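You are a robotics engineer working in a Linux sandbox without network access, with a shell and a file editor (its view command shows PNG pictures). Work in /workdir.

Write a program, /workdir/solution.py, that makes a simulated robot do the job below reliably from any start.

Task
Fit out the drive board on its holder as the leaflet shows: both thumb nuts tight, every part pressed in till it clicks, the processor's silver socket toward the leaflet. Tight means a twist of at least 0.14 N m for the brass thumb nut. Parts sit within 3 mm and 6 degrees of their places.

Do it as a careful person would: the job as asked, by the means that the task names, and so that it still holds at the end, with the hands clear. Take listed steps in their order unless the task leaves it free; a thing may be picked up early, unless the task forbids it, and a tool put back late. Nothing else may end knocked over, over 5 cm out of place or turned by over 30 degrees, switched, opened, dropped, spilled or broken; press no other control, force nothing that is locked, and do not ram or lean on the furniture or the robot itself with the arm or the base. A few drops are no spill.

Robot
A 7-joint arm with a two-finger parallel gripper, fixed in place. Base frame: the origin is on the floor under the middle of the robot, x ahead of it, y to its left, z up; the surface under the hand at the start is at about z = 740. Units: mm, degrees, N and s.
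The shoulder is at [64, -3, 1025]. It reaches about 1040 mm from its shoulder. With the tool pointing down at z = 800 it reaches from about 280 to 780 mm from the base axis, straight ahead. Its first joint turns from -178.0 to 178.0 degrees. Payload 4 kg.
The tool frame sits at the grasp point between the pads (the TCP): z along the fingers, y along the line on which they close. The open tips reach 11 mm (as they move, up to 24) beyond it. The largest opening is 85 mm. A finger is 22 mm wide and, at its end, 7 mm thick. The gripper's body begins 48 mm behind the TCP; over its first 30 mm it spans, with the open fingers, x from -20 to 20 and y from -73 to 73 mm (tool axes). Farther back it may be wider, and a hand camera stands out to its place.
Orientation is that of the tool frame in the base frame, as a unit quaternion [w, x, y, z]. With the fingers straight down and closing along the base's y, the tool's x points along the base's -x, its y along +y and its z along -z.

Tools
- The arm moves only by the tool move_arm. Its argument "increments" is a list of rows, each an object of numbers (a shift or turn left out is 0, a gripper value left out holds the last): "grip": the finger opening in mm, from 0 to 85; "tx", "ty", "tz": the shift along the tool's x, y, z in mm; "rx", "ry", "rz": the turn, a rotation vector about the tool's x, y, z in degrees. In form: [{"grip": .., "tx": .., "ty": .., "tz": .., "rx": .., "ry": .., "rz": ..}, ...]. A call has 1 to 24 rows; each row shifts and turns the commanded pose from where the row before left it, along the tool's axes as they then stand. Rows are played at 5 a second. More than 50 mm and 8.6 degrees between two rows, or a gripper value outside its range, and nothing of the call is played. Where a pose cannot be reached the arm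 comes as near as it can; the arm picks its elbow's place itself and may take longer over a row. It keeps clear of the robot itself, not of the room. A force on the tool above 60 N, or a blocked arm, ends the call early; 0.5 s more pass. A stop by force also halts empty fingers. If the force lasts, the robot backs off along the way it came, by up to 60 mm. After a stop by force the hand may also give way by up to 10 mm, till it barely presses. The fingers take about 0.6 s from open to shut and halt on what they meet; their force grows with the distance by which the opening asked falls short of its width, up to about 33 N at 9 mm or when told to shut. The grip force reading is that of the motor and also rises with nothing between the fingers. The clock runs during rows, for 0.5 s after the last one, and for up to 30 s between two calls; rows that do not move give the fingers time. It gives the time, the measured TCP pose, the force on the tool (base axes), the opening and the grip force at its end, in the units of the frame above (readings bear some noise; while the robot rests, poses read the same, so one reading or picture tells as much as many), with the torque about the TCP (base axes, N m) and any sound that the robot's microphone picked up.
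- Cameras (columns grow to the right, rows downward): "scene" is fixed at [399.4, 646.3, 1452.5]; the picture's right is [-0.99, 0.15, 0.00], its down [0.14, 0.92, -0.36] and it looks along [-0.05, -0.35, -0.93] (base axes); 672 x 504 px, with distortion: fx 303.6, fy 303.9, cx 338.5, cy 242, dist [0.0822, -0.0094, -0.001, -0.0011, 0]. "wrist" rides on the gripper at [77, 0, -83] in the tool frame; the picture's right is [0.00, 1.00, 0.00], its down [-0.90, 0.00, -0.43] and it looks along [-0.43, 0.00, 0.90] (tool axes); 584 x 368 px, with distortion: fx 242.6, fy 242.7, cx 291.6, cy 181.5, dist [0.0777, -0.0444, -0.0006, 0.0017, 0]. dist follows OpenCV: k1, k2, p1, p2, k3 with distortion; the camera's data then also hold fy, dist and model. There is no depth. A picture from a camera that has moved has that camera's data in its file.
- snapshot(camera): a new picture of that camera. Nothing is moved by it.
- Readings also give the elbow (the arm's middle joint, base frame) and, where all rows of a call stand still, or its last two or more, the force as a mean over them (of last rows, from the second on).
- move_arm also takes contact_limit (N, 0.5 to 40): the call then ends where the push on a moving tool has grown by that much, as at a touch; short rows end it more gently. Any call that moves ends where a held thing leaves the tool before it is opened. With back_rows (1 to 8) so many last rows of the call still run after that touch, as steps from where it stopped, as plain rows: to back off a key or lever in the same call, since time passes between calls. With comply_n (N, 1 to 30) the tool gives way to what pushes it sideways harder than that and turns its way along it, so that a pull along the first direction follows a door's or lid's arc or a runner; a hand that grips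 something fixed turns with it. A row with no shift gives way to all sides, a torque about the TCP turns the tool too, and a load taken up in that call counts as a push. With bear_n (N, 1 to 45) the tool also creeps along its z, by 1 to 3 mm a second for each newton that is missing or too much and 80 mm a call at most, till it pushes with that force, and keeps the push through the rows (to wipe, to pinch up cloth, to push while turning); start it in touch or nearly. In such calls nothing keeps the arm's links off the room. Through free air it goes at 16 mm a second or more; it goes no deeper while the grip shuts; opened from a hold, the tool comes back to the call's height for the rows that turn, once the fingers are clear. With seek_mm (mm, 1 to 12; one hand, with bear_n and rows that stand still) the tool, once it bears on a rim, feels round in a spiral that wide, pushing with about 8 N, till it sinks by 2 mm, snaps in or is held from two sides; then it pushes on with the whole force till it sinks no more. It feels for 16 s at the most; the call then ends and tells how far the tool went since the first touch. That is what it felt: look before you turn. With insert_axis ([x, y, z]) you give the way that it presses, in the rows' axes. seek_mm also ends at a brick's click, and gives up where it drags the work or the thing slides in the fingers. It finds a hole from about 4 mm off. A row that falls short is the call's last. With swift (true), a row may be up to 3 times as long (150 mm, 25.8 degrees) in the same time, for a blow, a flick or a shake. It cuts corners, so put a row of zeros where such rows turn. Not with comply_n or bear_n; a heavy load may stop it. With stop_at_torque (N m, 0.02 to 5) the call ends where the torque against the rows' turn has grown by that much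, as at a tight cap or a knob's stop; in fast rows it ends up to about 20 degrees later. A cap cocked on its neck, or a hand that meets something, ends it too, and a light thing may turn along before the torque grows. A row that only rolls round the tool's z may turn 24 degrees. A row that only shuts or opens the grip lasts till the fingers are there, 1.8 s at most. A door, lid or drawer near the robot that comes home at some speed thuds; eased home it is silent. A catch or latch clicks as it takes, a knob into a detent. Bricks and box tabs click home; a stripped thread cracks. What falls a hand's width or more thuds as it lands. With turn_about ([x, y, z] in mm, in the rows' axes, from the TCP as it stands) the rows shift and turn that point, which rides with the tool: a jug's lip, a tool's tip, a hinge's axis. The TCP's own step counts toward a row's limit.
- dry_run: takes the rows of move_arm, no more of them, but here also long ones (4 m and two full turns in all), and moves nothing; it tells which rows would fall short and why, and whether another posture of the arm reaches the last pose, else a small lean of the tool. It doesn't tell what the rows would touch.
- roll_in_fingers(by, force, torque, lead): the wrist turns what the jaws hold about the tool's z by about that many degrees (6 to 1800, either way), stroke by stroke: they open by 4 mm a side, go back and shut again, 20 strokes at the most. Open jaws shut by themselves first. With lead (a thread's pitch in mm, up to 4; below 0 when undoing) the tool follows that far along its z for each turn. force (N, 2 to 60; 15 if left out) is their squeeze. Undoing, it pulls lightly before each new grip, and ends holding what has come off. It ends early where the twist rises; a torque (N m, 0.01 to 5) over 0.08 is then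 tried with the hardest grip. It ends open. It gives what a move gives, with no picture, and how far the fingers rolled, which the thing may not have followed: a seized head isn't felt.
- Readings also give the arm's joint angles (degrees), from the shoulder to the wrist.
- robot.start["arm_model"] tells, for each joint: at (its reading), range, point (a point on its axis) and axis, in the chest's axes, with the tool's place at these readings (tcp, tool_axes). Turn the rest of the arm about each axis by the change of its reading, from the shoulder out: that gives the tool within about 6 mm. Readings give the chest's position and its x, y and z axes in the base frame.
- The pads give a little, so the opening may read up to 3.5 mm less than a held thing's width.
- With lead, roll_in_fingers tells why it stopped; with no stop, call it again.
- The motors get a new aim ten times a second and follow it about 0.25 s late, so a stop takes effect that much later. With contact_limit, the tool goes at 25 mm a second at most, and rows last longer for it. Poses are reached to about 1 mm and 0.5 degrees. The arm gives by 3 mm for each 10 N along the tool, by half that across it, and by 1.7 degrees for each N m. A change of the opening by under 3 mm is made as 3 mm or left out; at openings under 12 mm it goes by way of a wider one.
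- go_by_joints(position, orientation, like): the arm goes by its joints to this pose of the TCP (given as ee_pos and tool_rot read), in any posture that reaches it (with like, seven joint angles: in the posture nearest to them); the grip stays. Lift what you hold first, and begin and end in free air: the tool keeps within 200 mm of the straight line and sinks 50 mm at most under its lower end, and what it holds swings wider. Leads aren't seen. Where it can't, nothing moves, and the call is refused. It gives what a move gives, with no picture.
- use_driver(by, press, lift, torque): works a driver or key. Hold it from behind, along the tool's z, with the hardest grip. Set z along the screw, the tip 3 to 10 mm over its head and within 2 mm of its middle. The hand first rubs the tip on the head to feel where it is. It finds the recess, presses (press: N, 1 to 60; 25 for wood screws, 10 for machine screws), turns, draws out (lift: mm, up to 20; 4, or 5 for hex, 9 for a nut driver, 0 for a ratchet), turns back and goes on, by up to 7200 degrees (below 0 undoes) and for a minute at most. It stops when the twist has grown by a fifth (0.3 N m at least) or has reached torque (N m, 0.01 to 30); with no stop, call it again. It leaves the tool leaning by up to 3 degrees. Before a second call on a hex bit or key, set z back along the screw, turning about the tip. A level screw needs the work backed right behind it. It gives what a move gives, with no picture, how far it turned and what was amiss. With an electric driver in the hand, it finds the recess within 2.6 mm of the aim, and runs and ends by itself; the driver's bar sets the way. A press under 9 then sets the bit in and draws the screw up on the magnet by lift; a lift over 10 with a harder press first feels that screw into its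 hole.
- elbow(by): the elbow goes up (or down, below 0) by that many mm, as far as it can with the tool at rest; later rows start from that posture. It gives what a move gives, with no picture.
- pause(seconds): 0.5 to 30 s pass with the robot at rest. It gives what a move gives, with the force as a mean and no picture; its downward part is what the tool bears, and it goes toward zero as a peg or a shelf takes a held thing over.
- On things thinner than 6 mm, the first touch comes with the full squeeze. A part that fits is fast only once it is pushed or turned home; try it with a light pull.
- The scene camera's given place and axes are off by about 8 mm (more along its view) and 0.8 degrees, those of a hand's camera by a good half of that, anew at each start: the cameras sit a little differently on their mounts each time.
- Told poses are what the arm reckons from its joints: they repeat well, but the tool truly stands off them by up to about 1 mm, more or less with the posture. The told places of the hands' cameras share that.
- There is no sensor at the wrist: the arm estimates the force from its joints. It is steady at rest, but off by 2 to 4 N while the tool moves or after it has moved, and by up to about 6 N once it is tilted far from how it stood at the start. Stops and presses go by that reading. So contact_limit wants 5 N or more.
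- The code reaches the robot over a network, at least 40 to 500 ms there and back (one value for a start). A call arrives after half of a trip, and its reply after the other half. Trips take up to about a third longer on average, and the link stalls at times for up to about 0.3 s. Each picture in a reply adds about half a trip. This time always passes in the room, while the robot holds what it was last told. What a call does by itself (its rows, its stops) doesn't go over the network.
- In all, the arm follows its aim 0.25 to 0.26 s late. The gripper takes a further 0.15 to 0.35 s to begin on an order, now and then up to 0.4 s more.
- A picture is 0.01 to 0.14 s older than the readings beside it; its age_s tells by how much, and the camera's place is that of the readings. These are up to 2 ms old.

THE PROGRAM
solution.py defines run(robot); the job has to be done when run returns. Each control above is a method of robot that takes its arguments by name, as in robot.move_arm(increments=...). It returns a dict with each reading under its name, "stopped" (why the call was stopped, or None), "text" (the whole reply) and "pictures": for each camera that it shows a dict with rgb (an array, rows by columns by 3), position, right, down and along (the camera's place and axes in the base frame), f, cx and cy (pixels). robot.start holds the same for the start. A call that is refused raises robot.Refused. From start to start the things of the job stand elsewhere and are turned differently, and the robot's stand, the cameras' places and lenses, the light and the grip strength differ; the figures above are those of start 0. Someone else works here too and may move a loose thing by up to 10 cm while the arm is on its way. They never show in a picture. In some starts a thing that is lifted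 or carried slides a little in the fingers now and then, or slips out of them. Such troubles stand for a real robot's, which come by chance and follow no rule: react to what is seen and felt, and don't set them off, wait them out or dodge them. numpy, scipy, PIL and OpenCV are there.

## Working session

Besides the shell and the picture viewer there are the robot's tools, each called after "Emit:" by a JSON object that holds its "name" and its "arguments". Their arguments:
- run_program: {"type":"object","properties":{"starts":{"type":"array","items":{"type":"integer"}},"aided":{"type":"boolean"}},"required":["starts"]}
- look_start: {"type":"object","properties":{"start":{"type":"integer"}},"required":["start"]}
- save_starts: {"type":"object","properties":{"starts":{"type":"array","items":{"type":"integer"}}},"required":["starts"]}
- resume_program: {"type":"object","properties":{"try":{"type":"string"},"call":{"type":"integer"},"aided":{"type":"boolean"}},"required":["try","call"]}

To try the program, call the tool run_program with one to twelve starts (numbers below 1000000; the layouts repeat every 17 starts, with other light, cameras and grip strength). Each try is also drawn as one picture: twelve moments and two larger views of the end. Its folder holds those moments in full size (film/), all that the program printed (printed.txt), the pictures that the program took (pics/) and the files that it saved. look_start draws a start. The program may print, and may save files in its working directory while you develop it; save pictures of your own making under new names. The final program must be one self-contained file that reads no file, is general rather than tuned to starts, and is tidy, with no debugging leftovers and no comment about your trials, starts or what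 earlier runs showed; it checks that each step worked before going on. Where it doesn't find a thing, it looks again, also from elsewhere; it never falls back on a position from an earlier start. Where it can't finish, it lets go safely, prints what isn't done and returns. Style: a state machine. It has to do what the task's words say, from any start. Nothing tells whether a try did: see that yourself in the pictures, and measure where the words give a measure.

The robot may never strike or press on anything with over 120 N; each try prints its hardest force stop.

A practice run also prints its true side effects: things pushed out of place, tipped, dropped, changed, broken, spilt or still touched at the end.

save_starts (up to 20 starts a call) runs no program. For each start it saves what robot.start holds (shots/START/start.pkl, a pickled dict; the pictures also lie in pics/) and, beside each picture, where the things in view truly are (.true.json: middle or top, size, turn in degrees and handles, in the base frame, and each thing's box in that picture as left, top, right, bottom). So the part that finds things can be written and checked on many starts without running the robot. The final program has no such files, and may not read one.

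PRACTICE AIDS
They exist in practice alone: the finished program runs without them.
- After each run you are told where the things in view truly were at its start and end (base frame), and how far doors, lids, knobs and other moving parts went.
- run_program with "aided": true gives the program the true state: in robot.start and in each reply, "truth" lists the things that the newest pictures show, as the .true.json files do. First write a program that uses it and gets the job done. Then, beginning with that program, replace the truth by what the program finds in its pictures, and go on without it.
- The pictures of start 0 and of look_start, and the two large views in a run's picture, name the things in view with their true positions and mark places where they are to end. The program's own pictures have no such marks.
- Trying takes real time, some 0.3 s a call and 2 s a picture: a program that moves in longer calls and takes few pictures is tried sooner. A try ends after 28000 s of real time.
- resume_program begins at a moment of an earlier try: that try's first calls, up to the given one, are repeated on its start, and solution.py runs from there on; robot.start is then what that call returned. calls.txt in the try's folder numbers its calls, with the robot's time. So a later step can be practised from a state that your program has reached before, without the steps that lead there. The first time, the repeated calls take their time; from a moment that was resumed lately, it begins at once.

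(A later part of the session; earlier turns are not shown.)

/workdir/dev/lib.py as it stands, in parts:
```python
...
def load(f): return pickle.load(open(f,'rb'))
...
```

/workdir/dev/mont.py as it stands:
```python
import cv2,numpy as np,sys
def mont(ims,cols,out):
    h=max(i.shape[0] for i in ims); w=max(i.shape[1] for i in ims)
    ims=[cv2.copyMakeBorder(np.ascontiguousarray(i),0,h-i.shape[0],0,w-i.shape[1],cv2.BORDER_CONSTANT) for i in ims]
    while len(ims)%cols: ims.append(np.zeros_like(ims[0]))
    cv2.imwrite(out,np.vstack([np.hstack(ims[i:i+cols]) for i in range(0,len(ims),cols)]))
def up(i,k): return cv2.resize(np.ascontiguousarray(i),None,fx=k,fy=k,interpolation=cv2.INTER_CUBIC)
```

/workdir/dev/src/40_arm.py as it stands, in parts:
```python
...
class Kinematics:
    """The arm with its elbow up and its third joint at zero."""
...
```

View /workdir/dev/m1.png

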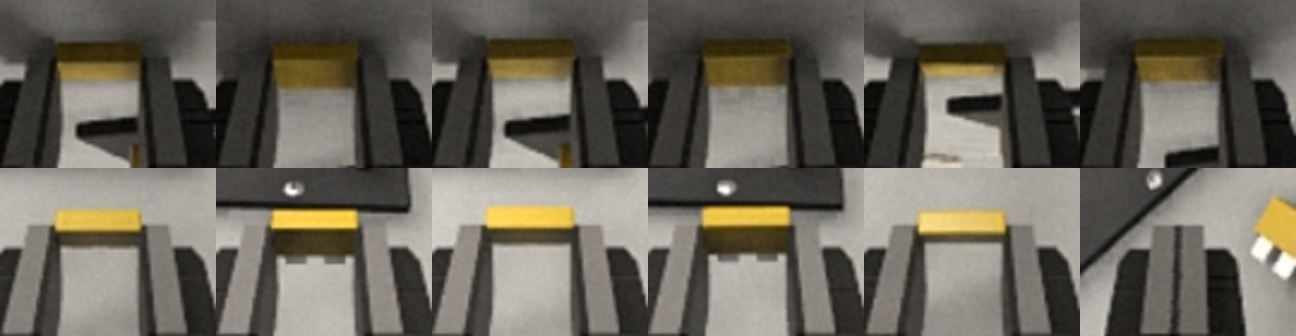

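```bash
cd /workdir/dev; cat geo.py | head -30; cat > q11.py <<'EOF'
from lib import *
def truth(s):
    out={}
    for f in glob.glob(f'../shots/{s}/pics/*.true.json'):
        d=json.load(open(f))
        for x in (d if isinstance(d,list) else d['things']): out[(x['name'],tuple(x['centre']))]=x
    return list(out.values())
K=Kinematics(load('../shots/0/start.pkl'))
for s in range(17):
    T=truth(s); st=[t for t in T if 'fuse stand' in t['name']]; b=[t for t in T if 'drive board' in t['name']]
    h=np.array(st[0]['centre'][:2])+[-120,75] if st else None
    r=None
    if h is not None: r=max(np.hypot(h[0]+y-60,h[1]-x) for x,y in ((76,51),(-76,-51),(-44,38),(-66,2)))
    print(s,h,r and round(r),[(t['centre'][:2],t['yaw']) for t in b],len(T),sorted(set(t['name'] for t in T if not any(k in t['name'] for k in ('nut','driver','proces','relay','buzz','fuse','termin','knob','drive board')))))
EOF
python3 q11.py | cut -c1-200
```

```text
import numpy as np, cv2, json
from scipy.spatial.transform import Rotation as Rot
def cam_of(p):
    R=np.array([p['right'],p['down'],p['along']],float).T
    u,_,vt=np.linalg.svd(R); R=u@vt
    K=np.array([[p['f'],0,p['cx']],[0,p['fy'],p['cy']],[0,0,1]],float)
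    return np.array(p['position'],float),R,K,np.array(p['dist'],float)
def ray(p,uv):
    o,R,K,D=cam_of(p)
    n=cv2.undistortPoints(np.array(uv,float).reshape(-1,1,2),K,D).reshape(-1,2)
    d=np.c_[n,np.ones(len(n))]@R.T
    return o,d
def onz(p,uv,z):
    o,d=ray(p,uv)
    return o+d*((z-o[2])/d[:,2])[:,None]
def proj(p,X):
    o,R,K,D=cam_of(p)
    c=(np.array(X,float).reshape(-1,3)-o)@R
    return cv2.projectPoints(c,np.zeros(3),np.zeros(3),K,D)[0].reshape(-1,2)
0 None None [([566.0, 505.0], -119.0)] 13 []
1 [670. 195.] 691 [([473.0, 274.0], -99.0)] 16 ['small gripper', 'wooden gripper stand']
2 [620. 195.] 644 [([533.0, 477.0], 106.0)] 16 ['small gripper', 'wooden gripper stand']
3 None None [([738.0, 369.0], 51.0)] 16 ['small gripper', 'wooden gripper stand', 'wrist servo']
4 [720. 145.] 723 [([702.0, 347.0], 19.0)] 15 ['small gripper', 'wooden gripper stand']
5 None None [([752.0, 486.0], 30.0)] 16 ['small gripper', 'wooden gripper stand', 'wrist servo']
6 None None [([497.0, 309.0], 153.0)] 16 ['small gripper', 'wooden gripper stand', 'wrist servo']
7 None None [([530.0, 345.0], -40.0)] 16 ['small gripper', 'wooden gripper stand', 'wrist servo']
8 None None [([595.0, 414.0], -22.0)] 16 ['small gripper', 'wooden gripper stand', 'wrist servo']
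9 None None [([555.0, 431.0], 162.0)] 13 []
10 None None [([421.0, 303.0], -13.0)] 16 ['small gripper', 'wooden gripper stand', 'wrist servo']
11 None None [([662.0, 524.0], 146.0)] 13 []
12 None None [([535.0, 454.0], -149.0)] 13 []
13 [620.  95.] 614 [([455.0, 271.0], 16.0)] 14 []
14 None None [([570.0, 390.0], 0.0)] 16 ['small gripper', 'wooden gripper stand', 'wrist servo']
15 None None [([467.0, 612.0], -109.0)] 16 ['small gripper', 'wooden gripper stand', 'wrist servo']
16 None None [([490.0, 375.0], 55.0)] 13 []
```

```bash
cd /workdir; ls; ls dev dev/src; cat dev/build.sh; cat dev/src/10_geometry.py dev/src/20_render.py
```

```text
__pycache__
dev
pics
runs
shots
solution.py
start0
dev:
a.png
b.png
boardposes.pkl
build.sh
cal0.pkl
crops.py
e1.py
e2.py
e3.py
explib.py
geo.py
lib.py
m0.png
m1.png
m2.png
mont.py
q1.py
q10.py
q11.py
q2.py
q3.py
q4.py
q5.py
q6.py
q7.py
q8.pkl
q8.py
q9.py
src
x0.py
x1.py
x2.py

dev/src:
10_geometry.py
20_render.py
30_fit.py
40_arm.py
50_parts.py
#!/bin/bash
cd /workdir/dev; cat src/*.py "$@" > ../solution.py; python3 -m py_compile ../solution.py
import itertools
from collections import namedtuple

import cv2
import numpy as np
from scipy.optimize import least_squares
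from scipy.spatial import cKDTree
from scipy.spatial.transform import Rotation

# ---------------------------------------------------------------------------
# Geometry. Poses are 4 x 4 matrices; lengths are in mm and angles in degrees.
# ---------------------------------------------------------------------------

X, Y, Z = np.eye(3)


def shift(*xyz):
    pose = np.eye(4)
    pose[:3, 3] = np.hstack(xyz)
    return pose


def turn(axis, degrees=1.0):
    pose = np.eye(4)
    pose[:3, :3] = cv2.Rodrigues(np.radians(degrees) * np.asarray(axis, float))[0]
    return pose


def inverse(pose):
    back = np.eye(4)
    back[:3, :3] = pose[:3, :3].T
    back[:3, 3] = -pose[:3, :3].T @ pose[:3, 3]
    return back


def carry(pose, points):
    return np.asarray(points, float) @ pose[:3, :3].T + pose[:3, 3]


def placed(pose, position):
    """The orientation of pose at another position."""
    moved = pose.copy()
    moved[:3, 3] = position
    return moved


def rotation_vector(pose):
    return Rotation.from_matrix(pose[:3, :3]).as_rotvec(degrees=True)


def nudge(six):
    """The pose for a shift and a rotation vector."""
    return shift(six[:3]) @ turn(six[3:])


def difference(a, b):
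    """Shift and rotation vector that lead from pose a to pose b, in a's axes."""
    step = inverse(a) @ b
    return np.r_[step[:3, 3], rotation_vector(step)]


def wrap(degrees):
    return (degrees + 180.0) % 360.0 - 180.0


def bearing(vector):
    return np.degrees(np.arctan2(vector[1], vector[0]))


def norm(vector):
    return float(np.linalg.norm(vector))


def unit(vector):
    return np.asarray(vector, float) / norm(vector)


# ---------------------------------------------------------------------------
# Pictures, and shapes drawn into them
# ---------------------------------------------------------------------------

class Lens:
    """Pinhole camera with OpenCV distortion."""

    def __init__(self, picture):
        self.focal = np.array([picture["f"], picture.get("fy", picture["f"])], float)
        self.centre = np.array([picture["cx"], picture["cy"]], float)
        self.dist = np.array(picture.get("dist", np.zeros(5)), float)
        self.height, self.width = picture["rgb"].shape[:2]

    def project(self, points):
        """Pixels of points in the camera's frame; points out of sight land outside the picture."""
        flat = points[..., :2] / np.maximum(points[..., 2:], 1.0)
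        x, y = flat[..., 0], flat[..., 1]
        k1, k2, p1, p2, k3 = self.dist
        r2 = np.minimum(x * x + y * y, 2.2)
        radial = 1 + r2 * (k1 + r2 * (k2 + r2 * k3))
        cross = 2 * np.clip(x * y, -2, 2)
        u = x * radial + p1 * cross + p2 * (r2 + 2 * np.minimum(x * x, 2.2))
        v = y * radial + p2 * cross + p1 * (r2 + 2 * np.minimum(y * y, 2.2))
        return np.stack([u, v], -1) * self.focal + self.centre

    def rays(self, pixels):
        matrix = np.array([[self.focal[0], 0, self.centre[0]], [0, self.focal[1], self.centre[1]], [0, 0, 1]])
        flat = cv2.undistortPoints(np.asarray(pixels, float).reshape(-1, 1, 2), matrix, self.dist).reshape(-1, 2)
        return np.c_[flat, np.ones(len(flat))]


def box(material, x, y, z):
    """A solid between the given limits; one number stands for a width about zero."""
    (x0, x1), (y0, y1) = [(-a / 2, a / 2) if np.isscalar(a) else sorted(a) for a in (x, y)]
    return material, np.array([[x0, y0], [x1, y0], [x1, y1], [x0, y1]], float), z


def disc(material, diameter, z, at=(0, 0), sides=16, phase=0.0):
    angles = np.radians(phase) + np.arange(sides) * 2 * np.pi / sides
    return material, np.c_[np.cos(angles), np.sin(angles)] * diameter / 2 + at, z


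class Shape:
    """Upright convex prisms. Faces of one material that look the same way share a paint."""

    def __init__(self, solids):
        corners, planes, self.faces, self.paints, self.owner, self.first, self.materials = [], [], [], [], [], [], []
        known = {}
        for index, (material, outline, (low, high)) in enumerate(solids):
            base, n = len(corners), len(outline)
            self.first.append(base)
            corners += [(x, y, z) for z in (low, high) for x, y in outline]
            faces = [(range(n), -Z, -low, "under"), (range(n, 2 * n), Z, high, "top")]
            for i in range(n):
                j = (i + 1) % n
                normal = unit([outline[j][1] - outline[i][1], outline[i][0] - outline[j][0], 0])
                sector = int(np.floor(bearing(normal) / 45 + 0.51)) % 8
                faces.append(((i, j, j + n, i + n), normal, normal[:2] @ outline[i], sector))
            for ring, normal, offset, side in faces:
                if (material, side) not in known:
                    known[material, side] = len(self.materials)
                    self.materials.append(material)
                self.faces.append(base + np.array(ring))
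                self.paints.append(known[material, side])
                self.owner.append(index)
                planes.append([*normal, offset])
        self.corners, self.planes = np.array(corners, float), np.array(planes, float)
        self.owner = np.array(self.owner)
        self.low, self.high = self.corners.min(0), self.corners.max(0)
        self.middle = (self.low + self.high) / 2


def drawing_order(bodies):
    """The faces of (shape, pose in the camera's frame) pairs that face the camera, the farthest first."""
    corners, planes, owners, firsts, faces, paints = [], [], [], [], [], []
    n_corners = n_solids = n_paints = 0
    for shape, pose in bodies:
        normals = shape.planes[:, :3] @ pose[:3, :3].T
        corners.append(carry(pose, shape.corners))
        planes.append(np.c_[normals, shape.planes[:, 3] + normals @ pose[:3, 3]])
        owners.append(shape.owner + n_solids)
        firsts += [n_corners + first for first in shape.first]
        faces += [n_corners + ring for ring in shape.faces]
        paints += [1 + n_paints + paint for paint in shape.paints]
        n_corners += len(shape.corners)
        n_solids += len(shape.first)
        n_paints += len(shape.materials)
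    corners, planes, owners = np.vstack(corners), np.vstack(planes), np.hstack(owners)
    facing = planes[:, 3] < 0
    gaps = np.minimum.reduceat(planes[:, :3] @ corners.T, firsts, axis=1) - planes[:, 3:]
    starts = np.searchsorted(owners, np.arange(n_solids))
    ahead = np.maximum.reduceat(np.where(facing[:, None], gaps, -1e6), starts, axis=0)
    behind = np.maximum.reduceat(np.where(facing[:, None], -1e6, gaps), starts, axis=0)
    before = np.maximum(ahead, behind.T)
    hides = (before > before.T) & (before.T < -1e-3)
    waiting, order = np.ones(n_solids, bool), []
    while waiting.any():
        debts = np.where(waiting, hides[waiting].sum(0), n_solids)
        ready = np.flatnonzero(debts == 0) if debts.min() == 0 else [debts.argmin()]
        order += list(ready)
        waiting[ready] = False
    shown = np.flatnonzero(facing)
    shown = shown[np.argsort(np.argsort(order)[owners[shown]], kind="stable")]
    return [(faces[i], paints[i]) for i in shown], n_paints + 1


class Window:
    """A rectangle of a picture that shapes are drawn into."""

    def __init__(self, lens, pixels, margin, blur, fine=4):
        size = [lens.width, lens.height]
        self.low = np.clip(np.floor(pixels.min(0) - margin), 0, size).astype(int)
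        self.high = np.clip(np.ceil(pixels.max(0) + margin), 0, size).astype(int)
        self.width, self.height = self.high - self.low
        self.lens, self.blur, self.fine = lens, blur, fine
        rows, columns = np.arange(self.height * fine) // fine, np.arange(self.width * fine) // fine
        self.index = (rows[:, None] * self.width + columns).ravel()

    def cut(self, image):
        return image[self.low[1]:self.high[1], self.low[0]:self.high[0]]

    def labels(self, bodies, order):
        pixels = self.lens.project(np.vstack([carry(pose, shape.corners) for shape, pose in bodies]))
        pixels = np.round(np.clip((pixels - self.low + 0.5) * self.fine - 0.5, -2e4, 2e4) * 16).astype(np.int32)
        canvas = np.zeros((self.height * self.fine, self.width * self.fine), np.uint8)
        for ring, paint in order:
            cv2.fillConvexPoly(canvas, pixels[ring], paint, cv2.LINE_8, 4)
        return canvas

    def coverage(self, bodies, order, n_paints):
        """For each pixel, the share that each paint takes of it; paint 0 is the background."""
        counts = np.bincount(self.index * n_paints + self.labels(bodies, order).ravel(),
                             minlength=self.height * self.width * n_paints)
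        shares = counts.astype(np.float32).reshape(self.height, self.width, n_paints) / self.fine ** 2
        return cv2.GaussianBlur(shares, (0, 0), self.blur)

    def painted(self, bodies, order, colours, background):
        table = np.zeros((len(colours) + 1, 4), np.float32)
        table[0, 3], table[1:, :3] = 1, colours
        image = cv2.resize(table.take(self.labels(bodies, order), axis=0), (self.width, self.height),
                           interpolation=cv2.INTER_AREA)
        image = cv2.GaussianBlur(image, (0, 0), self.blur)
        return image[..., :3] + image[..., 3:] * background


def fill_in(image, known, reach):
    """The image with its unknown pixels continued smoothly from the known ones around them."""
    weight = known.astype(np.float32)
    stack = np.dstack([image * weight[..., None], weight])
    spread = cv2.GaussianBlur(stack, (0, 0), reach) + 0.01 * cv2.GaussianBlur(stack, (0, 0), 3 * reach)
    spread += 1e-5 * (stack.mean((0, 1)) + 1e-4)
    return spread[..., :-1] / spread[..., -1:]


def grown(mask, pixels):
    return cv2.distanceTransform((~mask).astype(np.uint8), cv2.DIST_L2, 3) <= pixels
```

```bash
cd /workdir; cat dev/src/30_fit.py dev/src/40_arm.py
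```

```text
# ---------------------------------------------------------------------------
# Fitting a shape's pose to pictures
# ---------------------------------------------------------------------------

# Colour against the table's, the range of its shading, and how far its hue may stray.
MATERIALS = {
    "brass": ((0.80, 0.56, 0.14), 0.1, 2.2, 0.15),
    "pin": ((0.75, 0.62, 0.35), 0.2, 2.0, 0.25),
    "steel": ((1.0, 1.0, 1.0), 0.15, 1.9, 0.08),
    "black": ((0.25, 0.25, 0.25), 0.1, 1.9, 0.04),
    "grey": ((0.65, 0.66, 0.68), 0.35, 1.6, 0.05),
    "white": ((1.0, 1.0, 0.98), 0.25, 1.7, 0.06),
    "red": ((0.85, 0.14, 0.12), 0.25, 1.5, 0.13),
    "purple": ((0.42, 0.17, 0.62), 0.25, 1.7, 0.13),
    "blue": ((0.20, 0.33, 0.75), 0.3, 1.6, 0.2),
    "orange": ((1.15, 0.55, 0.25), 0.35, 1.4, 0.13),
    "yellow": ((1.15, 0.92, 0.2), 0.35, 1.4, 0.16),
    "green": ((0.3, 0.85, 0.42), 0.3, 1.4, 0.13),
    "board": ((0.12, 0.42, 0.2), 0.3, 2.0, 0.2),
    "gold": ((0.95, 0.85, 0.55), 0.4, 1.7, 0.2),
    "rubber": ((0.25, 0.25, 0.25), 0.1, 3.5, 0.05),
}
MISFIT = 0.2

# A picture with the pose of some frame in the camera's frame, and the known bodies (in that frame) that it shows.
Sight = namedtuple("Sight", "image lens eye blur bodies")


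class Patch:
    """The part of a sight round a shape, to be compared with drawings of that shape."""

    def __init__(self, sight, shape, pose, margin, fine=4, focus=None):
        self.sight, self.shape = sight, shape
        points = shape.corners if focus is None else focus
        self.window = Window(sight.lens, sight.lens.project(carry(sight.eye @ pose, points)), margin, sight.blur, fine)
        self.usable = min(self.window.width, self.window.height) > margin + 3
        self.image = self.window.cut(sight.image)
        self.others = [(other, sight.eye @ where) for other, where in sight.bodies]
        names = shape.materials + [name for other, _ in sight.bodies for name in other.materials]
        self.hue = np.array([MATERIALS[name][0] for name in names])
        self.limits = np.array([MATERIALS[name][1:] for name in names]).T
        self.background = None

    def bodies(self, pose):
        return [(self.shape, self.sight.eye @ pose)] + self.others

    def compare(self, pose, gap=None):
        """Draws the shape in the colours that suit the picture best and returns the misfit.

        With gap, the background is taken anew from the pixels that far from the shape."""
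        self.order, n_paints = drawing_order(self.bodies(pose))
        shares = self.window.coverage(self.bodies(pose), self.order, n_paints)
        self.cover = shares[..., 1:1 + len(self.shape.materials)].sum(2)
        if gap is not None:
            clear = ~grown(self.cover > 0.5, gap + self.sight.blur) & (shares[..., 0] > 0.97)
            self.background = fill_in(self.image, clear, 1.0 + 0.4 * gap)
        wanted = (self.image - shares[..., :1] * self.background).reshape(-1, 3)
        mix = shares[..., 1:].reshape(len(wanted), -1)
        colours = np.linalg.solve(mix.T @ mix + 0.5 * np.eye(n_paints - 1), mix.T @ wanted + 0.4 * self.hue)
        shade = np.clip((colours * self.hue).sum(1) / (self.hue ** 2).sum(1), *self.limits[:2])
        stray = colours - shade[:, None] * self.hue
        allowed = np.minimum(1, self.limits[2] / (np.linalg.norm(stray, axis=1) + 1e-6))
        self.colours = shade[:, None] * self.hue + allowed[:, None] * stray
        self.residual = wanted - mix @ self.colours
        self.errors = (self.residual ** 2).sum(1) / MISFIT ** 2
        return float(np.log1p(self.errors).sum())

    def equations(self, pose, neighbours):
        """Normal equations for a step from the last compared pose toward pairs of neighbouring poses."""
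        def drawn(where):
            return self.window.painted(self.bodies(where), self.order, self.colours, self.background)
        slopes = np.stack([(drawn(ahead) - drawn(behind)).reshape(-1, 3) / 2 for ahead, behind in neighbours], -1)
        weighted = (slopes / (1 + self.errors[:, None, None])).reshape(-1, len(neighbours)) / MISFIT ** 2
        return weighted.T @ slopes.reshape(-1, len(neighbours)), weighted.T @ self.residual.ravel()


def moved_about(pose, centre, six):
    return shift(centre) @ nudge(six) @ shift(-centre) @ pose


def refine(patches, pose, freedom, gaps, stiffness=0.0):
    """Gauss-Newton steps along the rows of freedom (shift and turn), one for each background gap.

    Returns the pose and how firmly the pictures hold it along those rows."""
    shape = patches[0].shape
    distance = np.mean([norm(carry(patch.sight.eye @ pose, shape.middle)) for patch in patches])
    pixel = distance / patches[0].sight.lens.focal[0]
    arm = np.radians(norm(shape.high - shape.low) / 3)
    freedom = np.asarray(freedom, float)
    probes = 0.4 * pixel / np.hypot(np.linalg.norm(freedom[:, :3], axis=1), arm * np.linalg.norm(freedom[:, 3:], axis=1))
    springs = np.broadcast_to(stiffness, len(freedom)) * probes ** 2
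    gone = np.zeros(len(freedom))
    for index, gap in enumerate(gaps):
        centre = carry(pose, shape.middle)
        neighbours = [(moved_about(pose, centre, row), moved_about(pose, centre, -row))
                      for row in freedom * probes[:, None]]
        firmness, pull = np.diag(springs + 0.05), -springs * gone
        for patch in patches:
            patch.compare(pose, gap)
            matrix, vector = patch.equations(pose, neighbours)
            firmness, pull = firmness + matrix, pull + vector
        step = np.linalg.solve(firmness, pull) * (1.5 if index < len(gaps) - 2 else 1.0)
        step *= min(1, 5 / (np.abs(step).max() + 1e-9))
        gone += step
        pose = moved_about(pose, centre, (step * probes) @ freedom)
    return pose, firmness / np.outer(probes, probes)


# Points of a body, the pixels they show at, and for each a direction (over its scatter) in which that pixel counts.
Marks = namedtuple("Marks", "points pixels weights")


def joined(many):
    return Marks(*[np.vstack([np.empty((0, width))] + [marks[i] for marks in many]) for i, width in enumerate((3, 2, 2))])


def mark_errors(marks, lens, pose):
    return ((lens.project(carry(pose, marks.points)) - marks.pixels) * marks.weights).sum(1)


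def landmark(sight, shape, pose, anchor):
    """Where a small shape shows in the picture, as marks on its anchor."""
    patch = Patch(sight, shape, pose, 9)
    if not patch.usable:
        return joined([])
    found, firmness = refine([patch], pose, np.c_[sight.eye[:2, :3], np.zeros((2, 3))], (3, 2.5, 2, 1.5, 1.5))
    point = carry(sight.eye @ found, anchor)
    values, vectors = np.linalg.eigh(firmness * (point[2] / sight.lens.focal[0]) ** 2)
    return Marks(np.array([anchor] * 2), np.array([sight.lens.project(point)] * 2), (vectors / np.sqrt(0.01 + 1 / values)).T)


def edge_marks(feature, lens, pose, start, end, outward, search, count, scatter=0.4):
    """Marks along a straight edge, where the feature image rises most on the way outward."""
    points = np.linspace(start, end, count)
    pixels, onward, beyond = [lens.project(carry(pose, points + step)) for step in (0, unit(np.subtract(end, start)), outward)]
    along = (onward - pixels) / (np.linalg.norm(onward - pixels, axis=1, keepdims=True) + 1e-9)
    across = along[:, ::-1] * [1, -1]
    across *= np.sign(((beyond - pixels) * across).sum(1, keepdims=True))
    offsets = np.arange(-search - 2, search + 2.01, 0.5)
    grid = (pixels[:, None, None] + offsets[None, :, None, None] * across[:, None, None]
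            + np.arange(-1.5, 1.6)[None, None, :, None] * along[:, None, None]).astype(np.float32)
    samples = cv2.remap(feature, grid.reshape(count, -1, 2), None, cv2.INTER_CUBIC).reshape(count, -1, 4).mean(2)
    rises = np.array([np.convolve(row, [1, 2, 2, 0, -2, -2, -1], "valid") for row in samples]) / 5
    best = rises[:, 1:-1].argmax(1) + 1
    before, peak, after = [rises[np.arange(count), best + i] for i in (-1, 0, 1)]
    found = offsets[3 + best] + 0.25 * (before - after) / np.minimum(before - 2 * peak + after, -1e-6)
    inside = ((grid > 1) & (grid < [lens.width - 2, lens.height - 2])).all((1, 2, 3))
    good = inside & (peak > 0.08) & (peak >= np.maximum(before, after))
    return Marks(points[good], (pixels + found[:, None] * across)[good], across[good] / scatter)


def outline_marks(feature, lens, pose, size, heights, search, both_rims=True):
    """Marks along the silhouette of a flat rectangular plate."""
    eye = inverse(pose)[:3, 3]
    found = []
    for outward, along in ((X, Y), (-X, Y), (Y, X), (-Y, X)):
        reach, length = abs(outward[:2] @ size) / 2, abs(along[:2] @ size) / 2 - 4
        flank_shows = outward @ eye > reach
        middle = outward * reach + Z * heights[0 if flank_shows and both_rims else 1]
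        found.append(edge_marks(feature, lens, pose, middle - along * length, middle + along * length, outward,
                                search, int(length / 3), 1.2 if flank_shows else 0.5))
    return joined(found)


def clear_of_hand(pixels):
    """Whether these pixels of the wrist camera lie beyond the fingers and the gripper's body."""
    return (pixels[..., 1] < 192) & (pixels[..., 1] > 0)


def chosen(marks, keep):
    return Marks(*[column[keep] for column in marks])


# ---------------------------------------------------------------------------
# The arm
# ---------------------------------------------------------------------------

class Kinematics:
    """The arm with its elbow up and its third joint at zero."""

    def __init__(self, start):
        model = start["arm_model"]
        points = np.array(model["point"], float)
        self.shoulder = np.array([*points[0, :2], points[1, 2]]) + start["chest position"]
        self.upper, self.fore = norm(points[3] - points[1]), norm(points[5] - points[3])
        self.hand = norm(model["tcp"] - points[5])

    def joints(self, pose):
        """Joint angles for a tool pose, or None where it is out of comfortable reach."""
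        wrist = pose[:3, 3] - self.hand * pose[:3, 2] - self.shoulder
        span = norm(wrist)
        if not 280 < span < self.upper + self.fore - 6:
            return None
        elbow = np.arccos((span ** 2 - self.upper ** 2 - self.fore ** 2) / (2 * self.upper * self.fore))
        lean = np.arctan2(np.hypot(*wrist[:2]), wrist[2]) - np.arctan2(self.fore * np.sin(elbow),
                                                                       self.upper + self.fore * np.cos(elbow))
        swing, lean, elbow = bearing(wrist), np.degrees(lean), np.degrees(elbow)
        rest = (turn(Z, swing) @ turn(Y, lean + elbow)).T @ pose @ turn(Z, 180)
        twist, bend = -bearing(rest[:2, 2]), np.degrees(np.arccos(np.clip(rest[2, 2], -1, 1)))
        roll = -bearing([-rest[2, 0], rest[2, 1]])
        if not (12 < bend < 112 and abs(twist) < 135 and abs(roll) < 160):
            return None
        return np.array([swing, lean, 0.0, elbow, twist, bend, roll])

    def pose(self, joints):
        swing, lean, _, elbow, twist, bend, roll = joints
        return (shift(self.shoulder) @ turn(Z, swing) @ turn(Y, lean) @ shift(0, 0, self.upper) @ turn(Y, elbow)
                @ shift(0, 0, self.fore) @ turn(Z, -twist) @ turn(Y, bend) @ turn(Z, 180 - roll) @ shift(0, 0, self.hand))

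    def sweep(self, start, end):
        """Tool poses along the even change from one set of joint angles to another."""
        count = int(np.abs(end - start).max() / 5) + 2
        return [self.pose(joints) for joints in np.linspace(start, end, count)]


def downward(position, heading, lean=0.0):
    """Fingers down with the camera toward heading; a positive lean tips the fingertips away from the camera's side."""
    return shift(position) @ turn(Z, heading) @ turn(X, 180) @ turn(Y, -lean)


def tip_reach(opening):
    """How far the fingertips reach beyond the TCP."""
    return np.sqrt(57.5 ** 2 - (opening / 2 - 5.5) ** 2) - 34


class Arm:
    """The robot's controls, with the commanded pose (aim) and the last readings."""

    def __init__(self, robot):
        self.robot = robot
        self.kinematics = Kinematics(robot.start)
        self.take(robot.start)
        self.aim = self.pose

    def take(self, reply):
        w, *xyz = reply["tool_rot"]
        self.pose = shift(reply["ee_pos"])
        self.pose[:3, :3] = Rotation.from_quat([*xyz, w]).as_matrix()
        self.reply = reply
        self.opening, self.force = reply["gripper_width"], np.array(reply["force"], float)
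        self.angles = np.array(reply["joint angles"], float)
        return reply

    def play(self, rows, **options):
        """Plays rows; returns whether they all ran."""
        for first in range(0, len(rows), 24):
            if self.take(self.robot.move_arm(increments=rows[first:first + 24], **options))["stopped"]:
                self.aim = self.pose
                return False
        return True

    def follow(self, poses, step=45.0, opening=None, **options):
        """Moves through the poses along straight lines; returns whether it got to the last."""
        rows = []
        for pose in poses:
            gap = difference(self.aim, pose)
            count = int(max(norm(gap[:3]) / step, norm(gap[3:]) / 8.0)) + 1
            start = self.aim
            for share in np.arange(1, count + 1) / count:
                here = start @ nudge(gap * share)
                rows.append(dict(zip(("tx", "ty", "tz", "rx", "ry", "rz"), map(float, difference(self.aim, here)))))
                self.aim = here
        if opening is not None:
            rows[0]["grip"] = float(opening)
        return self.play(rows, **options)

    def move(self, pose, **options):
        return self.follow([pose], **options)

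    def grip(self, opening):
        self.play([{"grip": float(opening)}])

    def settle(self, pose, tolerance=0.3, tries=5):
        """Moves to a pose and works the joints' sticking out of the error."""
        self.move(pose)
        for _ in range(tries):
            error = difference(self.pose, pose)
            if norm(error[:2]) < tolerance and norm(error[3:]) < 1.5 * tolerance:
                break
            self.move(self.aim @ nudge(0.7 * error))

    def by_joints(self, pose):
        *xyz, w = Rotation.from_matrix(pose[:3, :3]).as_quat()
        self.take(self.robot.go_by_joints(position=pose[:3, 3].tolist(), orientation=[float(v) for v in (w, *xyz)],
                                          like=self.kinematics.joints(pose).tolist()))
        self.aim = self.pose if self.reply["stopped"] else pose
```

```bash
cd /workdir; cat dev/src/50_parts.py dev/x0.py dev/x2.py dev/lib.py dev/mont.py
```

```text
# ---------------------------------------------------------------------------
# The kit. A part's frame has its origin where it sits on its socket and the board's axes when seated.
# ---------------------------------------------------------------------------

def pin_rows(material, x, count, length):
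    return [box(material, (side * x - 0.35, side * x + 0.35), (y - 0.45, y + 0.45), (-length, 0))
            for side in (-1, 1) for y in (np.arange(count) - (count - 1) / 2) * 2.54]


def headers(x, length):
    return [box("black", (side * x - 1.25, side * x + 1.25), length, (0, 2.5)) for side in (-1, 1)]


def driver_shape(colour):
    fins = [box(colour, 10, (y - 0.7, y + 0.7), (6.2, 15.9)) for y in np.arange(-2, 3) * 3.15]
    return Shape([box(colour, 15.2, 20.3, (2.5, 3.9)), box(colour, 10, 14, (3.9, 6.2))]
                 + fins + headers(6.35, 20.3) + pin_rows("pin", 6.35, 8, 6.4))


NUT = Shape([disc("brass", 21, (5.4, 14), sides=20), disc("brass", 12, (0, 5.4), sides=12),
             disc("black", 5.8, (14, 14.02), sides=12)])
BUZZER = Shape([disc("black", 17, (0, 12), sides=20), disc("gold", 3, (12, 12.02), sides=8)])
KNOB = Shape([disc("grey", 18.7, (0, 15.7), sides=20), disc("black", 14.6, (15.7, 16), sides=20)])
RELAY = Shape([box("orange", 15.3, 18.8, (0, 15.3))] + pin_rows("steel", 5.1, 5, 6.6))
FUSE = Shape([box("yellow", 4.7, 18.8, (0, 12.2))] + [box("steel", 0.7, (side * 2, side * 7.4), (-6.9, 0)) for side in (-1, 1)])
TERMINAL = Shape([box("green", 20.7, 11.9, (0, 13.7)), box("green", 17.7, 7.5, (-7.9, 0))]
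                 + [box("black", (x - 1.8, x + 1.8), (-6.0, -5.95), (3.5, 8.2)) for x in (-7, 0, 7)]
                 + [disc("steel", 4, (13.7, 14.1), (x, 0), 8) for x in (-7, 0, 7)])
PROCESSOR = Shape([box("blue", 17.8, 42.7, (2.5, 4)), box("steel", 11, (-13.3, 5), (4, 7.2)),
                   box("steel", 7.7, (13.9, 22.8), (4, 7.4)), box("steel", 3.5, (-19.3, -16.1), (4, 5))]
                  + headers(7.62, 38) + [box("pin", (side * 7.3, side * 7.9), 36, (-6.6, 0)) for side in (-1, 1)])

import pickle
np.set_printoptions(suppress=True,precision=2,linewidth=170)
def say(a,tag,full=False):
    r=a.reply
    extra=[l for l in r['text'].split('\n') if not l.startswith(('t:','ee_pos','tool_rot','force','torque','gripper_w','grip_f','joint','elbow','chest'))]
    print(tag,'t',r['t'],r['ee_pos'],'e',difference(a.aim,a.pose),'F',r['force'],'T',r['torque'],'w',r['gripper_width'],r['grip_force'],extra)
KEYS={'stopped','text','t','ee_pos','tool_rot','force','torque','gripper_width','grip_force','joint angles','elbow','chest position','chest axes','pictures','truth'}
def snap(a,name):
    r=a.robot.snapshot(camera='wrist'); p=dict(r['pictures']['wrist']); p['ee_pos']=a.reply['ee_pos']; p['tool_rot']=a.reply['tool_rot']; p['w']=a.opening; p['truth']=r.get('truth')
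    pickle.dump(p,open(name+'.pkl','wb')); cv2.imwrite(name+'.png',p['rgb'][:,:,::-1]); return p
def tr(p,name): return [(t['centre'],t['yaw'],t['tilt']) for t in p['truth'] if name in t['name']]
def travel(a,pose,**k):
    q0=a.kinematics.joints(a.aim); q1=a.kinematics.joints(pose)
    assert q1 is not None,'unreachable'
    if q0 is None: a.by_joints(pose)
    else: a.follow(a.kinematics.sweep(q0,q1)[1:],**k)
def raised(p,h): return shift(0,0,h)@p
NOM=shift(76.8,0,-83.3)@turn(Y,-25.5)@turn(Z,90)
MOUNT0=shift(3.29,2.99,-5.88)@NOM@turn([-0.13,-0.18,0.17])
def told_cam(p):
    R=np.array([p['right'],p['down'],p['along']],float).T; u,_,vt=np.linalg.svd(R)
    T=np.eye(4); T[:3,:3]=u@vt; T[:3,3]=p['position']; return T
def lens_of(p,d=(-0.29,-0.79,-1.08)):
    l=Lens(p); l.focal=l.focal+d[0]; l.centre=l.centre+d[1:3]; return l
H0=shift(569.5,195.7,740.3)@turn(Z,-90)
def norm_img(rgb):
    im=rgb.astype(np.float32); s=im[:200:3,::3].reshape(-1,3)
    l=s.mean(1); sat=(s.max(1)-s.min(1))/(l+1)
    ok=(l>0.6*np.percentile(l,95))&(sat<0.3)
    return im/np.median(s[ok],0)
def sight(p,frame=np.eye(4)): return Sight(norm_img(p['rgb']),lens_of(p),inverse(told_cam(p)@inverse(NOM)@MOUNT0)@frame,0.65,())
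FLAT=np.eye(6)[[0,1,5]]
def fitpart(p,shape,pose,freedom=FLAT):
    s=sight(p)
    for k in range(2):
        pose,_=refine([Patch(s,shape,pose,12)],pose,freedom,(4,3,3,2,2,1.5,1.5))
    return pose
def desc(T): return np.r_[T[:3,3],bearing(T[:2,0])].round(2)
B0=H0@shift(0,0,18.5)
def touch(a,depth,limit=5):
    start=a.aim; goal=raised(start,-depth)
    ok=a.move(goal,step=50,contact_limit=limit)
    if not ok: a.aim=raised(start,a.pose[2,3]-start[2,3])
    return not ok
def resync(a):
    if norm(difference(a.aim,a.pose)[:3])>1.3: a.aim=a.pose
def pick(a,shape,P,heading_of,tipz,w,name,fr=FLAT,wide=14):
    G=lambda P:downward(carry(P,[0,0,tipz+tip_reach(w)]),heading_of(P))
    travel(a,raised(G(P),45),opening=w+wide); resync(a); p=snap(a,name+'0')
    P=fitpart(p,shape,P,fr); print(name,desc(P))
    a.move(raised(G(P),20)); a.settle(G(P),tries=2); a.grip(w-4); a.grip(0); say(a,'grip'); p=snap(a,name+'1')
    hold=inverse(a.pose)@P; hold[1,3]=0
    a.move(raised(a.aim,70),step=25); return hold
def leaned(tip,heading,lean,w):
    G=downward(tip,heading,lean); return G@shift(0,0,-tip_reach(w))
def run(robot):
    a=Arm(robot); K=a.kinematics
    P=shift(604.2,47.3,742.35)@turn(Z,247)@turn(Y,90); n=0; w=18.8
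    for lean,apex,squeeze in ((38,10,0),(24,10.5,0),(38,8,16),(24,9.5,16),(45,7,0),(30,9,0)):
        s,c=np.sin(np.radians(lean)),np.cos(np.radians(lean))
        def G(P): return leaned(carry(P,[2.35-0.3-11*s,0,apex-11*c]),bearing(P[:2,2]),lean,w)
        V=downward(P[:3,3]+[0,0,60],bearing(P[:2,2]))@shift(-40,0,0)
        travel(a,V,opening=w+10); resync(a); p=snap(a,'v')
        P=fitpart(p,FUSE,P); print(lean,apex,squeeze,P[:3,3],bearing(P[:2,2]),tr(p,'yellow'))
        a.move(raised(G(P),10)); a.settle(raised(G(P),3),tries=2); a.move(raised(a.aim,-5),step=2); z=a.pose[2,3]; a.move(raised(a.aim,z-a.aim[2,3]+0.5)); print(' table at',z-G(P)[2,3],'now',a.pose[2,3]-z)
        a.grip(w-4 if not squeeze else squeeze)
        if not squeeze: a.grip(0)
        say(a,'grip'); snap(a,'f%d_0'%n); G0=a.aim
        a.move(raised(a.aim,50),step=25); print(' lifted',a.opening); 
        R=raised(leaned(P[:3,3]+[0,0,3],92,lean-90,w),50)
        travel(a,R); p=snap(a,'f%d_1'%n); print(' turned',a.opening,tr(p,'yellow'))
        travel(a,raised(G0,50)); a.move(raised(G0,1),step=20); print(' back',a.opening); a.grip(w+10); a.move(raised(a.aim,50)); n+=1
import glob,pickle,os,sys,time,json
for _f in sorted(glob.glob('/workdir/dev/src/*.py')): exec(compile(open(_f).read(),_f,'exec'))
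from mont import mont,up
np.set_printoptions(suppress=True,precision=2,linewidth=170)
def told_cam(p):
    R=np.array([p['right'],p['down'],p['along']],float).T; u,_,vt=np.linalg.svd(R)
    T=np.eye(4); T[:3,:3]=u@vt; T[:3,3]=p['position']; return T
def told_tool(p):
    q=p['tool_rot']; T=np.eye(4); T[:3,:3]=Rotation.from_quat([*q[1:],q[0]]).as_matrix(); T[:3,3]=p['ee_pos']; return T
NOM=shift(76.8,0,-83.3)@turn(Y,-25.5)@turn(Z,90)
def norm_img(rgb):
    im=rgb.astype(np.float32); s=im[:200:3,::3].reshape(-1,3)
    l=s.mean(1); sat=(s.max(1)-s.min(1))/(l+1)
    ok=(l>0.6*np.percentile(l,95))&(sat<0.3)
    return im/np.median(s[ok],0)
def show(patch,k=5):
    h,w=patch.image.shape[:2]
    model=patch.image-patch.residual.reshape(h,w,3)
    im=np.hstack([patch.image,model,0.7+patch.residual.reshape(h,w,3)*1.5])
    return up(np.clip(im*170,0,255).astype(np.uint8)[:,:,::-1],k)
MOUNT0=shift(3.29,2.99,-5.88)@NOM@turn([-0.13,-0.18,0.17])
def lens_of(p,d=(-0.29,-0.79,-1.08)):
    l=Lens(p); l.focal=l.focal+d[0]; l.centre=l.centre+d[1:3]; return l
def cam0(p): return told_cam(p)@inverse(NOM)@MOUNT0
def load(f): return pickle.load(open(f,'rb'))
def ortho(im,lens,pose,xr,yr,z,k):
    xs=np.arange(xr[0],xr[1],1/k); ys=np.arange(yr[1],yr[0],-1/k); gx,gy=np.meshgrid(xs,ys)
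    u=lens.project(carry(pose,np.dstack([gx,gy,gx*0+z]))).astype(np.float32)
    o=cv2.remap(im,u,None,cv2.INTER_CUBIC); o[u[...,1]>215]=0; return o
def fit_shape(make,q,views,pose0,free=None,iters=12,step=0.25,margin=9,per_view=0.25,out=None,posefn=None,npose=0,gap0=3):
    """make(q)->Shape; views: sights; pose = posefn(q) or pose0. Each view may shift by per_view mm (sigma)."""
    q=np.array(q,float); free=list(range(len(q))) if free is None else free
    PF=posefn or (lambda q:pose0)
    off=np.zeros((len(views),2)); q0=q.copy()
    def pv(k,q,o): return shift(views[k].eye[:2,:3].T@o)@PF(q)
    for it in range(iters):
        sh=make(q); n=len(free); N=n+2*len(views); A=np.zeros((N,N)); b=np.zeros(N); cost=0; pts=[]
        var=[]
        for i in free:
            d=np.zeros(len(q)); d[i]=step; var.append([(make(q+s*d),q+s*d) for s in (1,-1)])
        for k,v in enumerate(views):
            pt=Patch(v,sh,pv(k,q,off[k]),margin)
            if not pt.usable: continue
            cost+=pt.compare(pv(k,q,off[k]),gap0 if it<iters/2 else 1.5); pts.append(pt)
            def dr(s,pose): return pt.window.painted([(s,v.eye@pose)]+pt.others,pt.order,pt.colours,pt.background).reshape(-1,3)
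            S=[(dr(a[0],pv(k,a[1],off[k]))-dr(c[0],pv(k,c[1],off[k])))/(2*step) for a,c in var]
            S+=[(dr(sh,pv(k,q,off[k]+e))-dr(sh,pv(k,q,off[k]-e)))/0.5 for e in np.eye(2)*0.25]
            S=np.stack(S,-1); W=(S/(1+pt.errors[:,None,None])).reshape(-1,n+2)/MISFIT**2
            idx=list(range(n))+[n+2*k,n+2*k+1]
            A[np.ix_(idx,idx)]+=W.T@S.reshape(-1,n+2); b[idx]+=W.T@pt.residual.ravel()
        A[n:,n:]+=np.eye(N-n)/per_view**2; b[n:]-=off.ravel()/per_view**2
        A[:n,:n]+=np.eye(n)*2; b[:n]-=0.3*(q-q0)[free]
        d=np.linalg.solve(A,b)*1.3; d=np.clip(d,-0.8,0.8); q[free]+=d[:n]; off+=d[n:].reshape(-1,2)
    print('cost',round(cost),'q',q.round(2),'off',np.abs(off).mean().round(2))
    return q,pts
import cv2,numpy as np,sys
def mont(ims,cols,out):
    h=max(i.shape[0] for i in ims); w=max(i.shape[1] for i in ims)
    ims=[cv2.copyMakeBorder(np.ascontiguousarray(i),0,h-i.shape[0],0,w-i.shape[1],cv2.BORDER_CONSTANT) for i in ims]
    while len(ims)%cols: ims.append(np.zeros_like(ims[0]))
    cv2.imwrite(out,np.vstack([np.hstack(ims[i:i+cols]) for i in range(0,len(ims),cols)]))
def up(i,k): return cv2.resize(np.ascontiguousarray(i),None,fx=k,fy=k,interpolation=cv2.INTER_CUBIC)
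```

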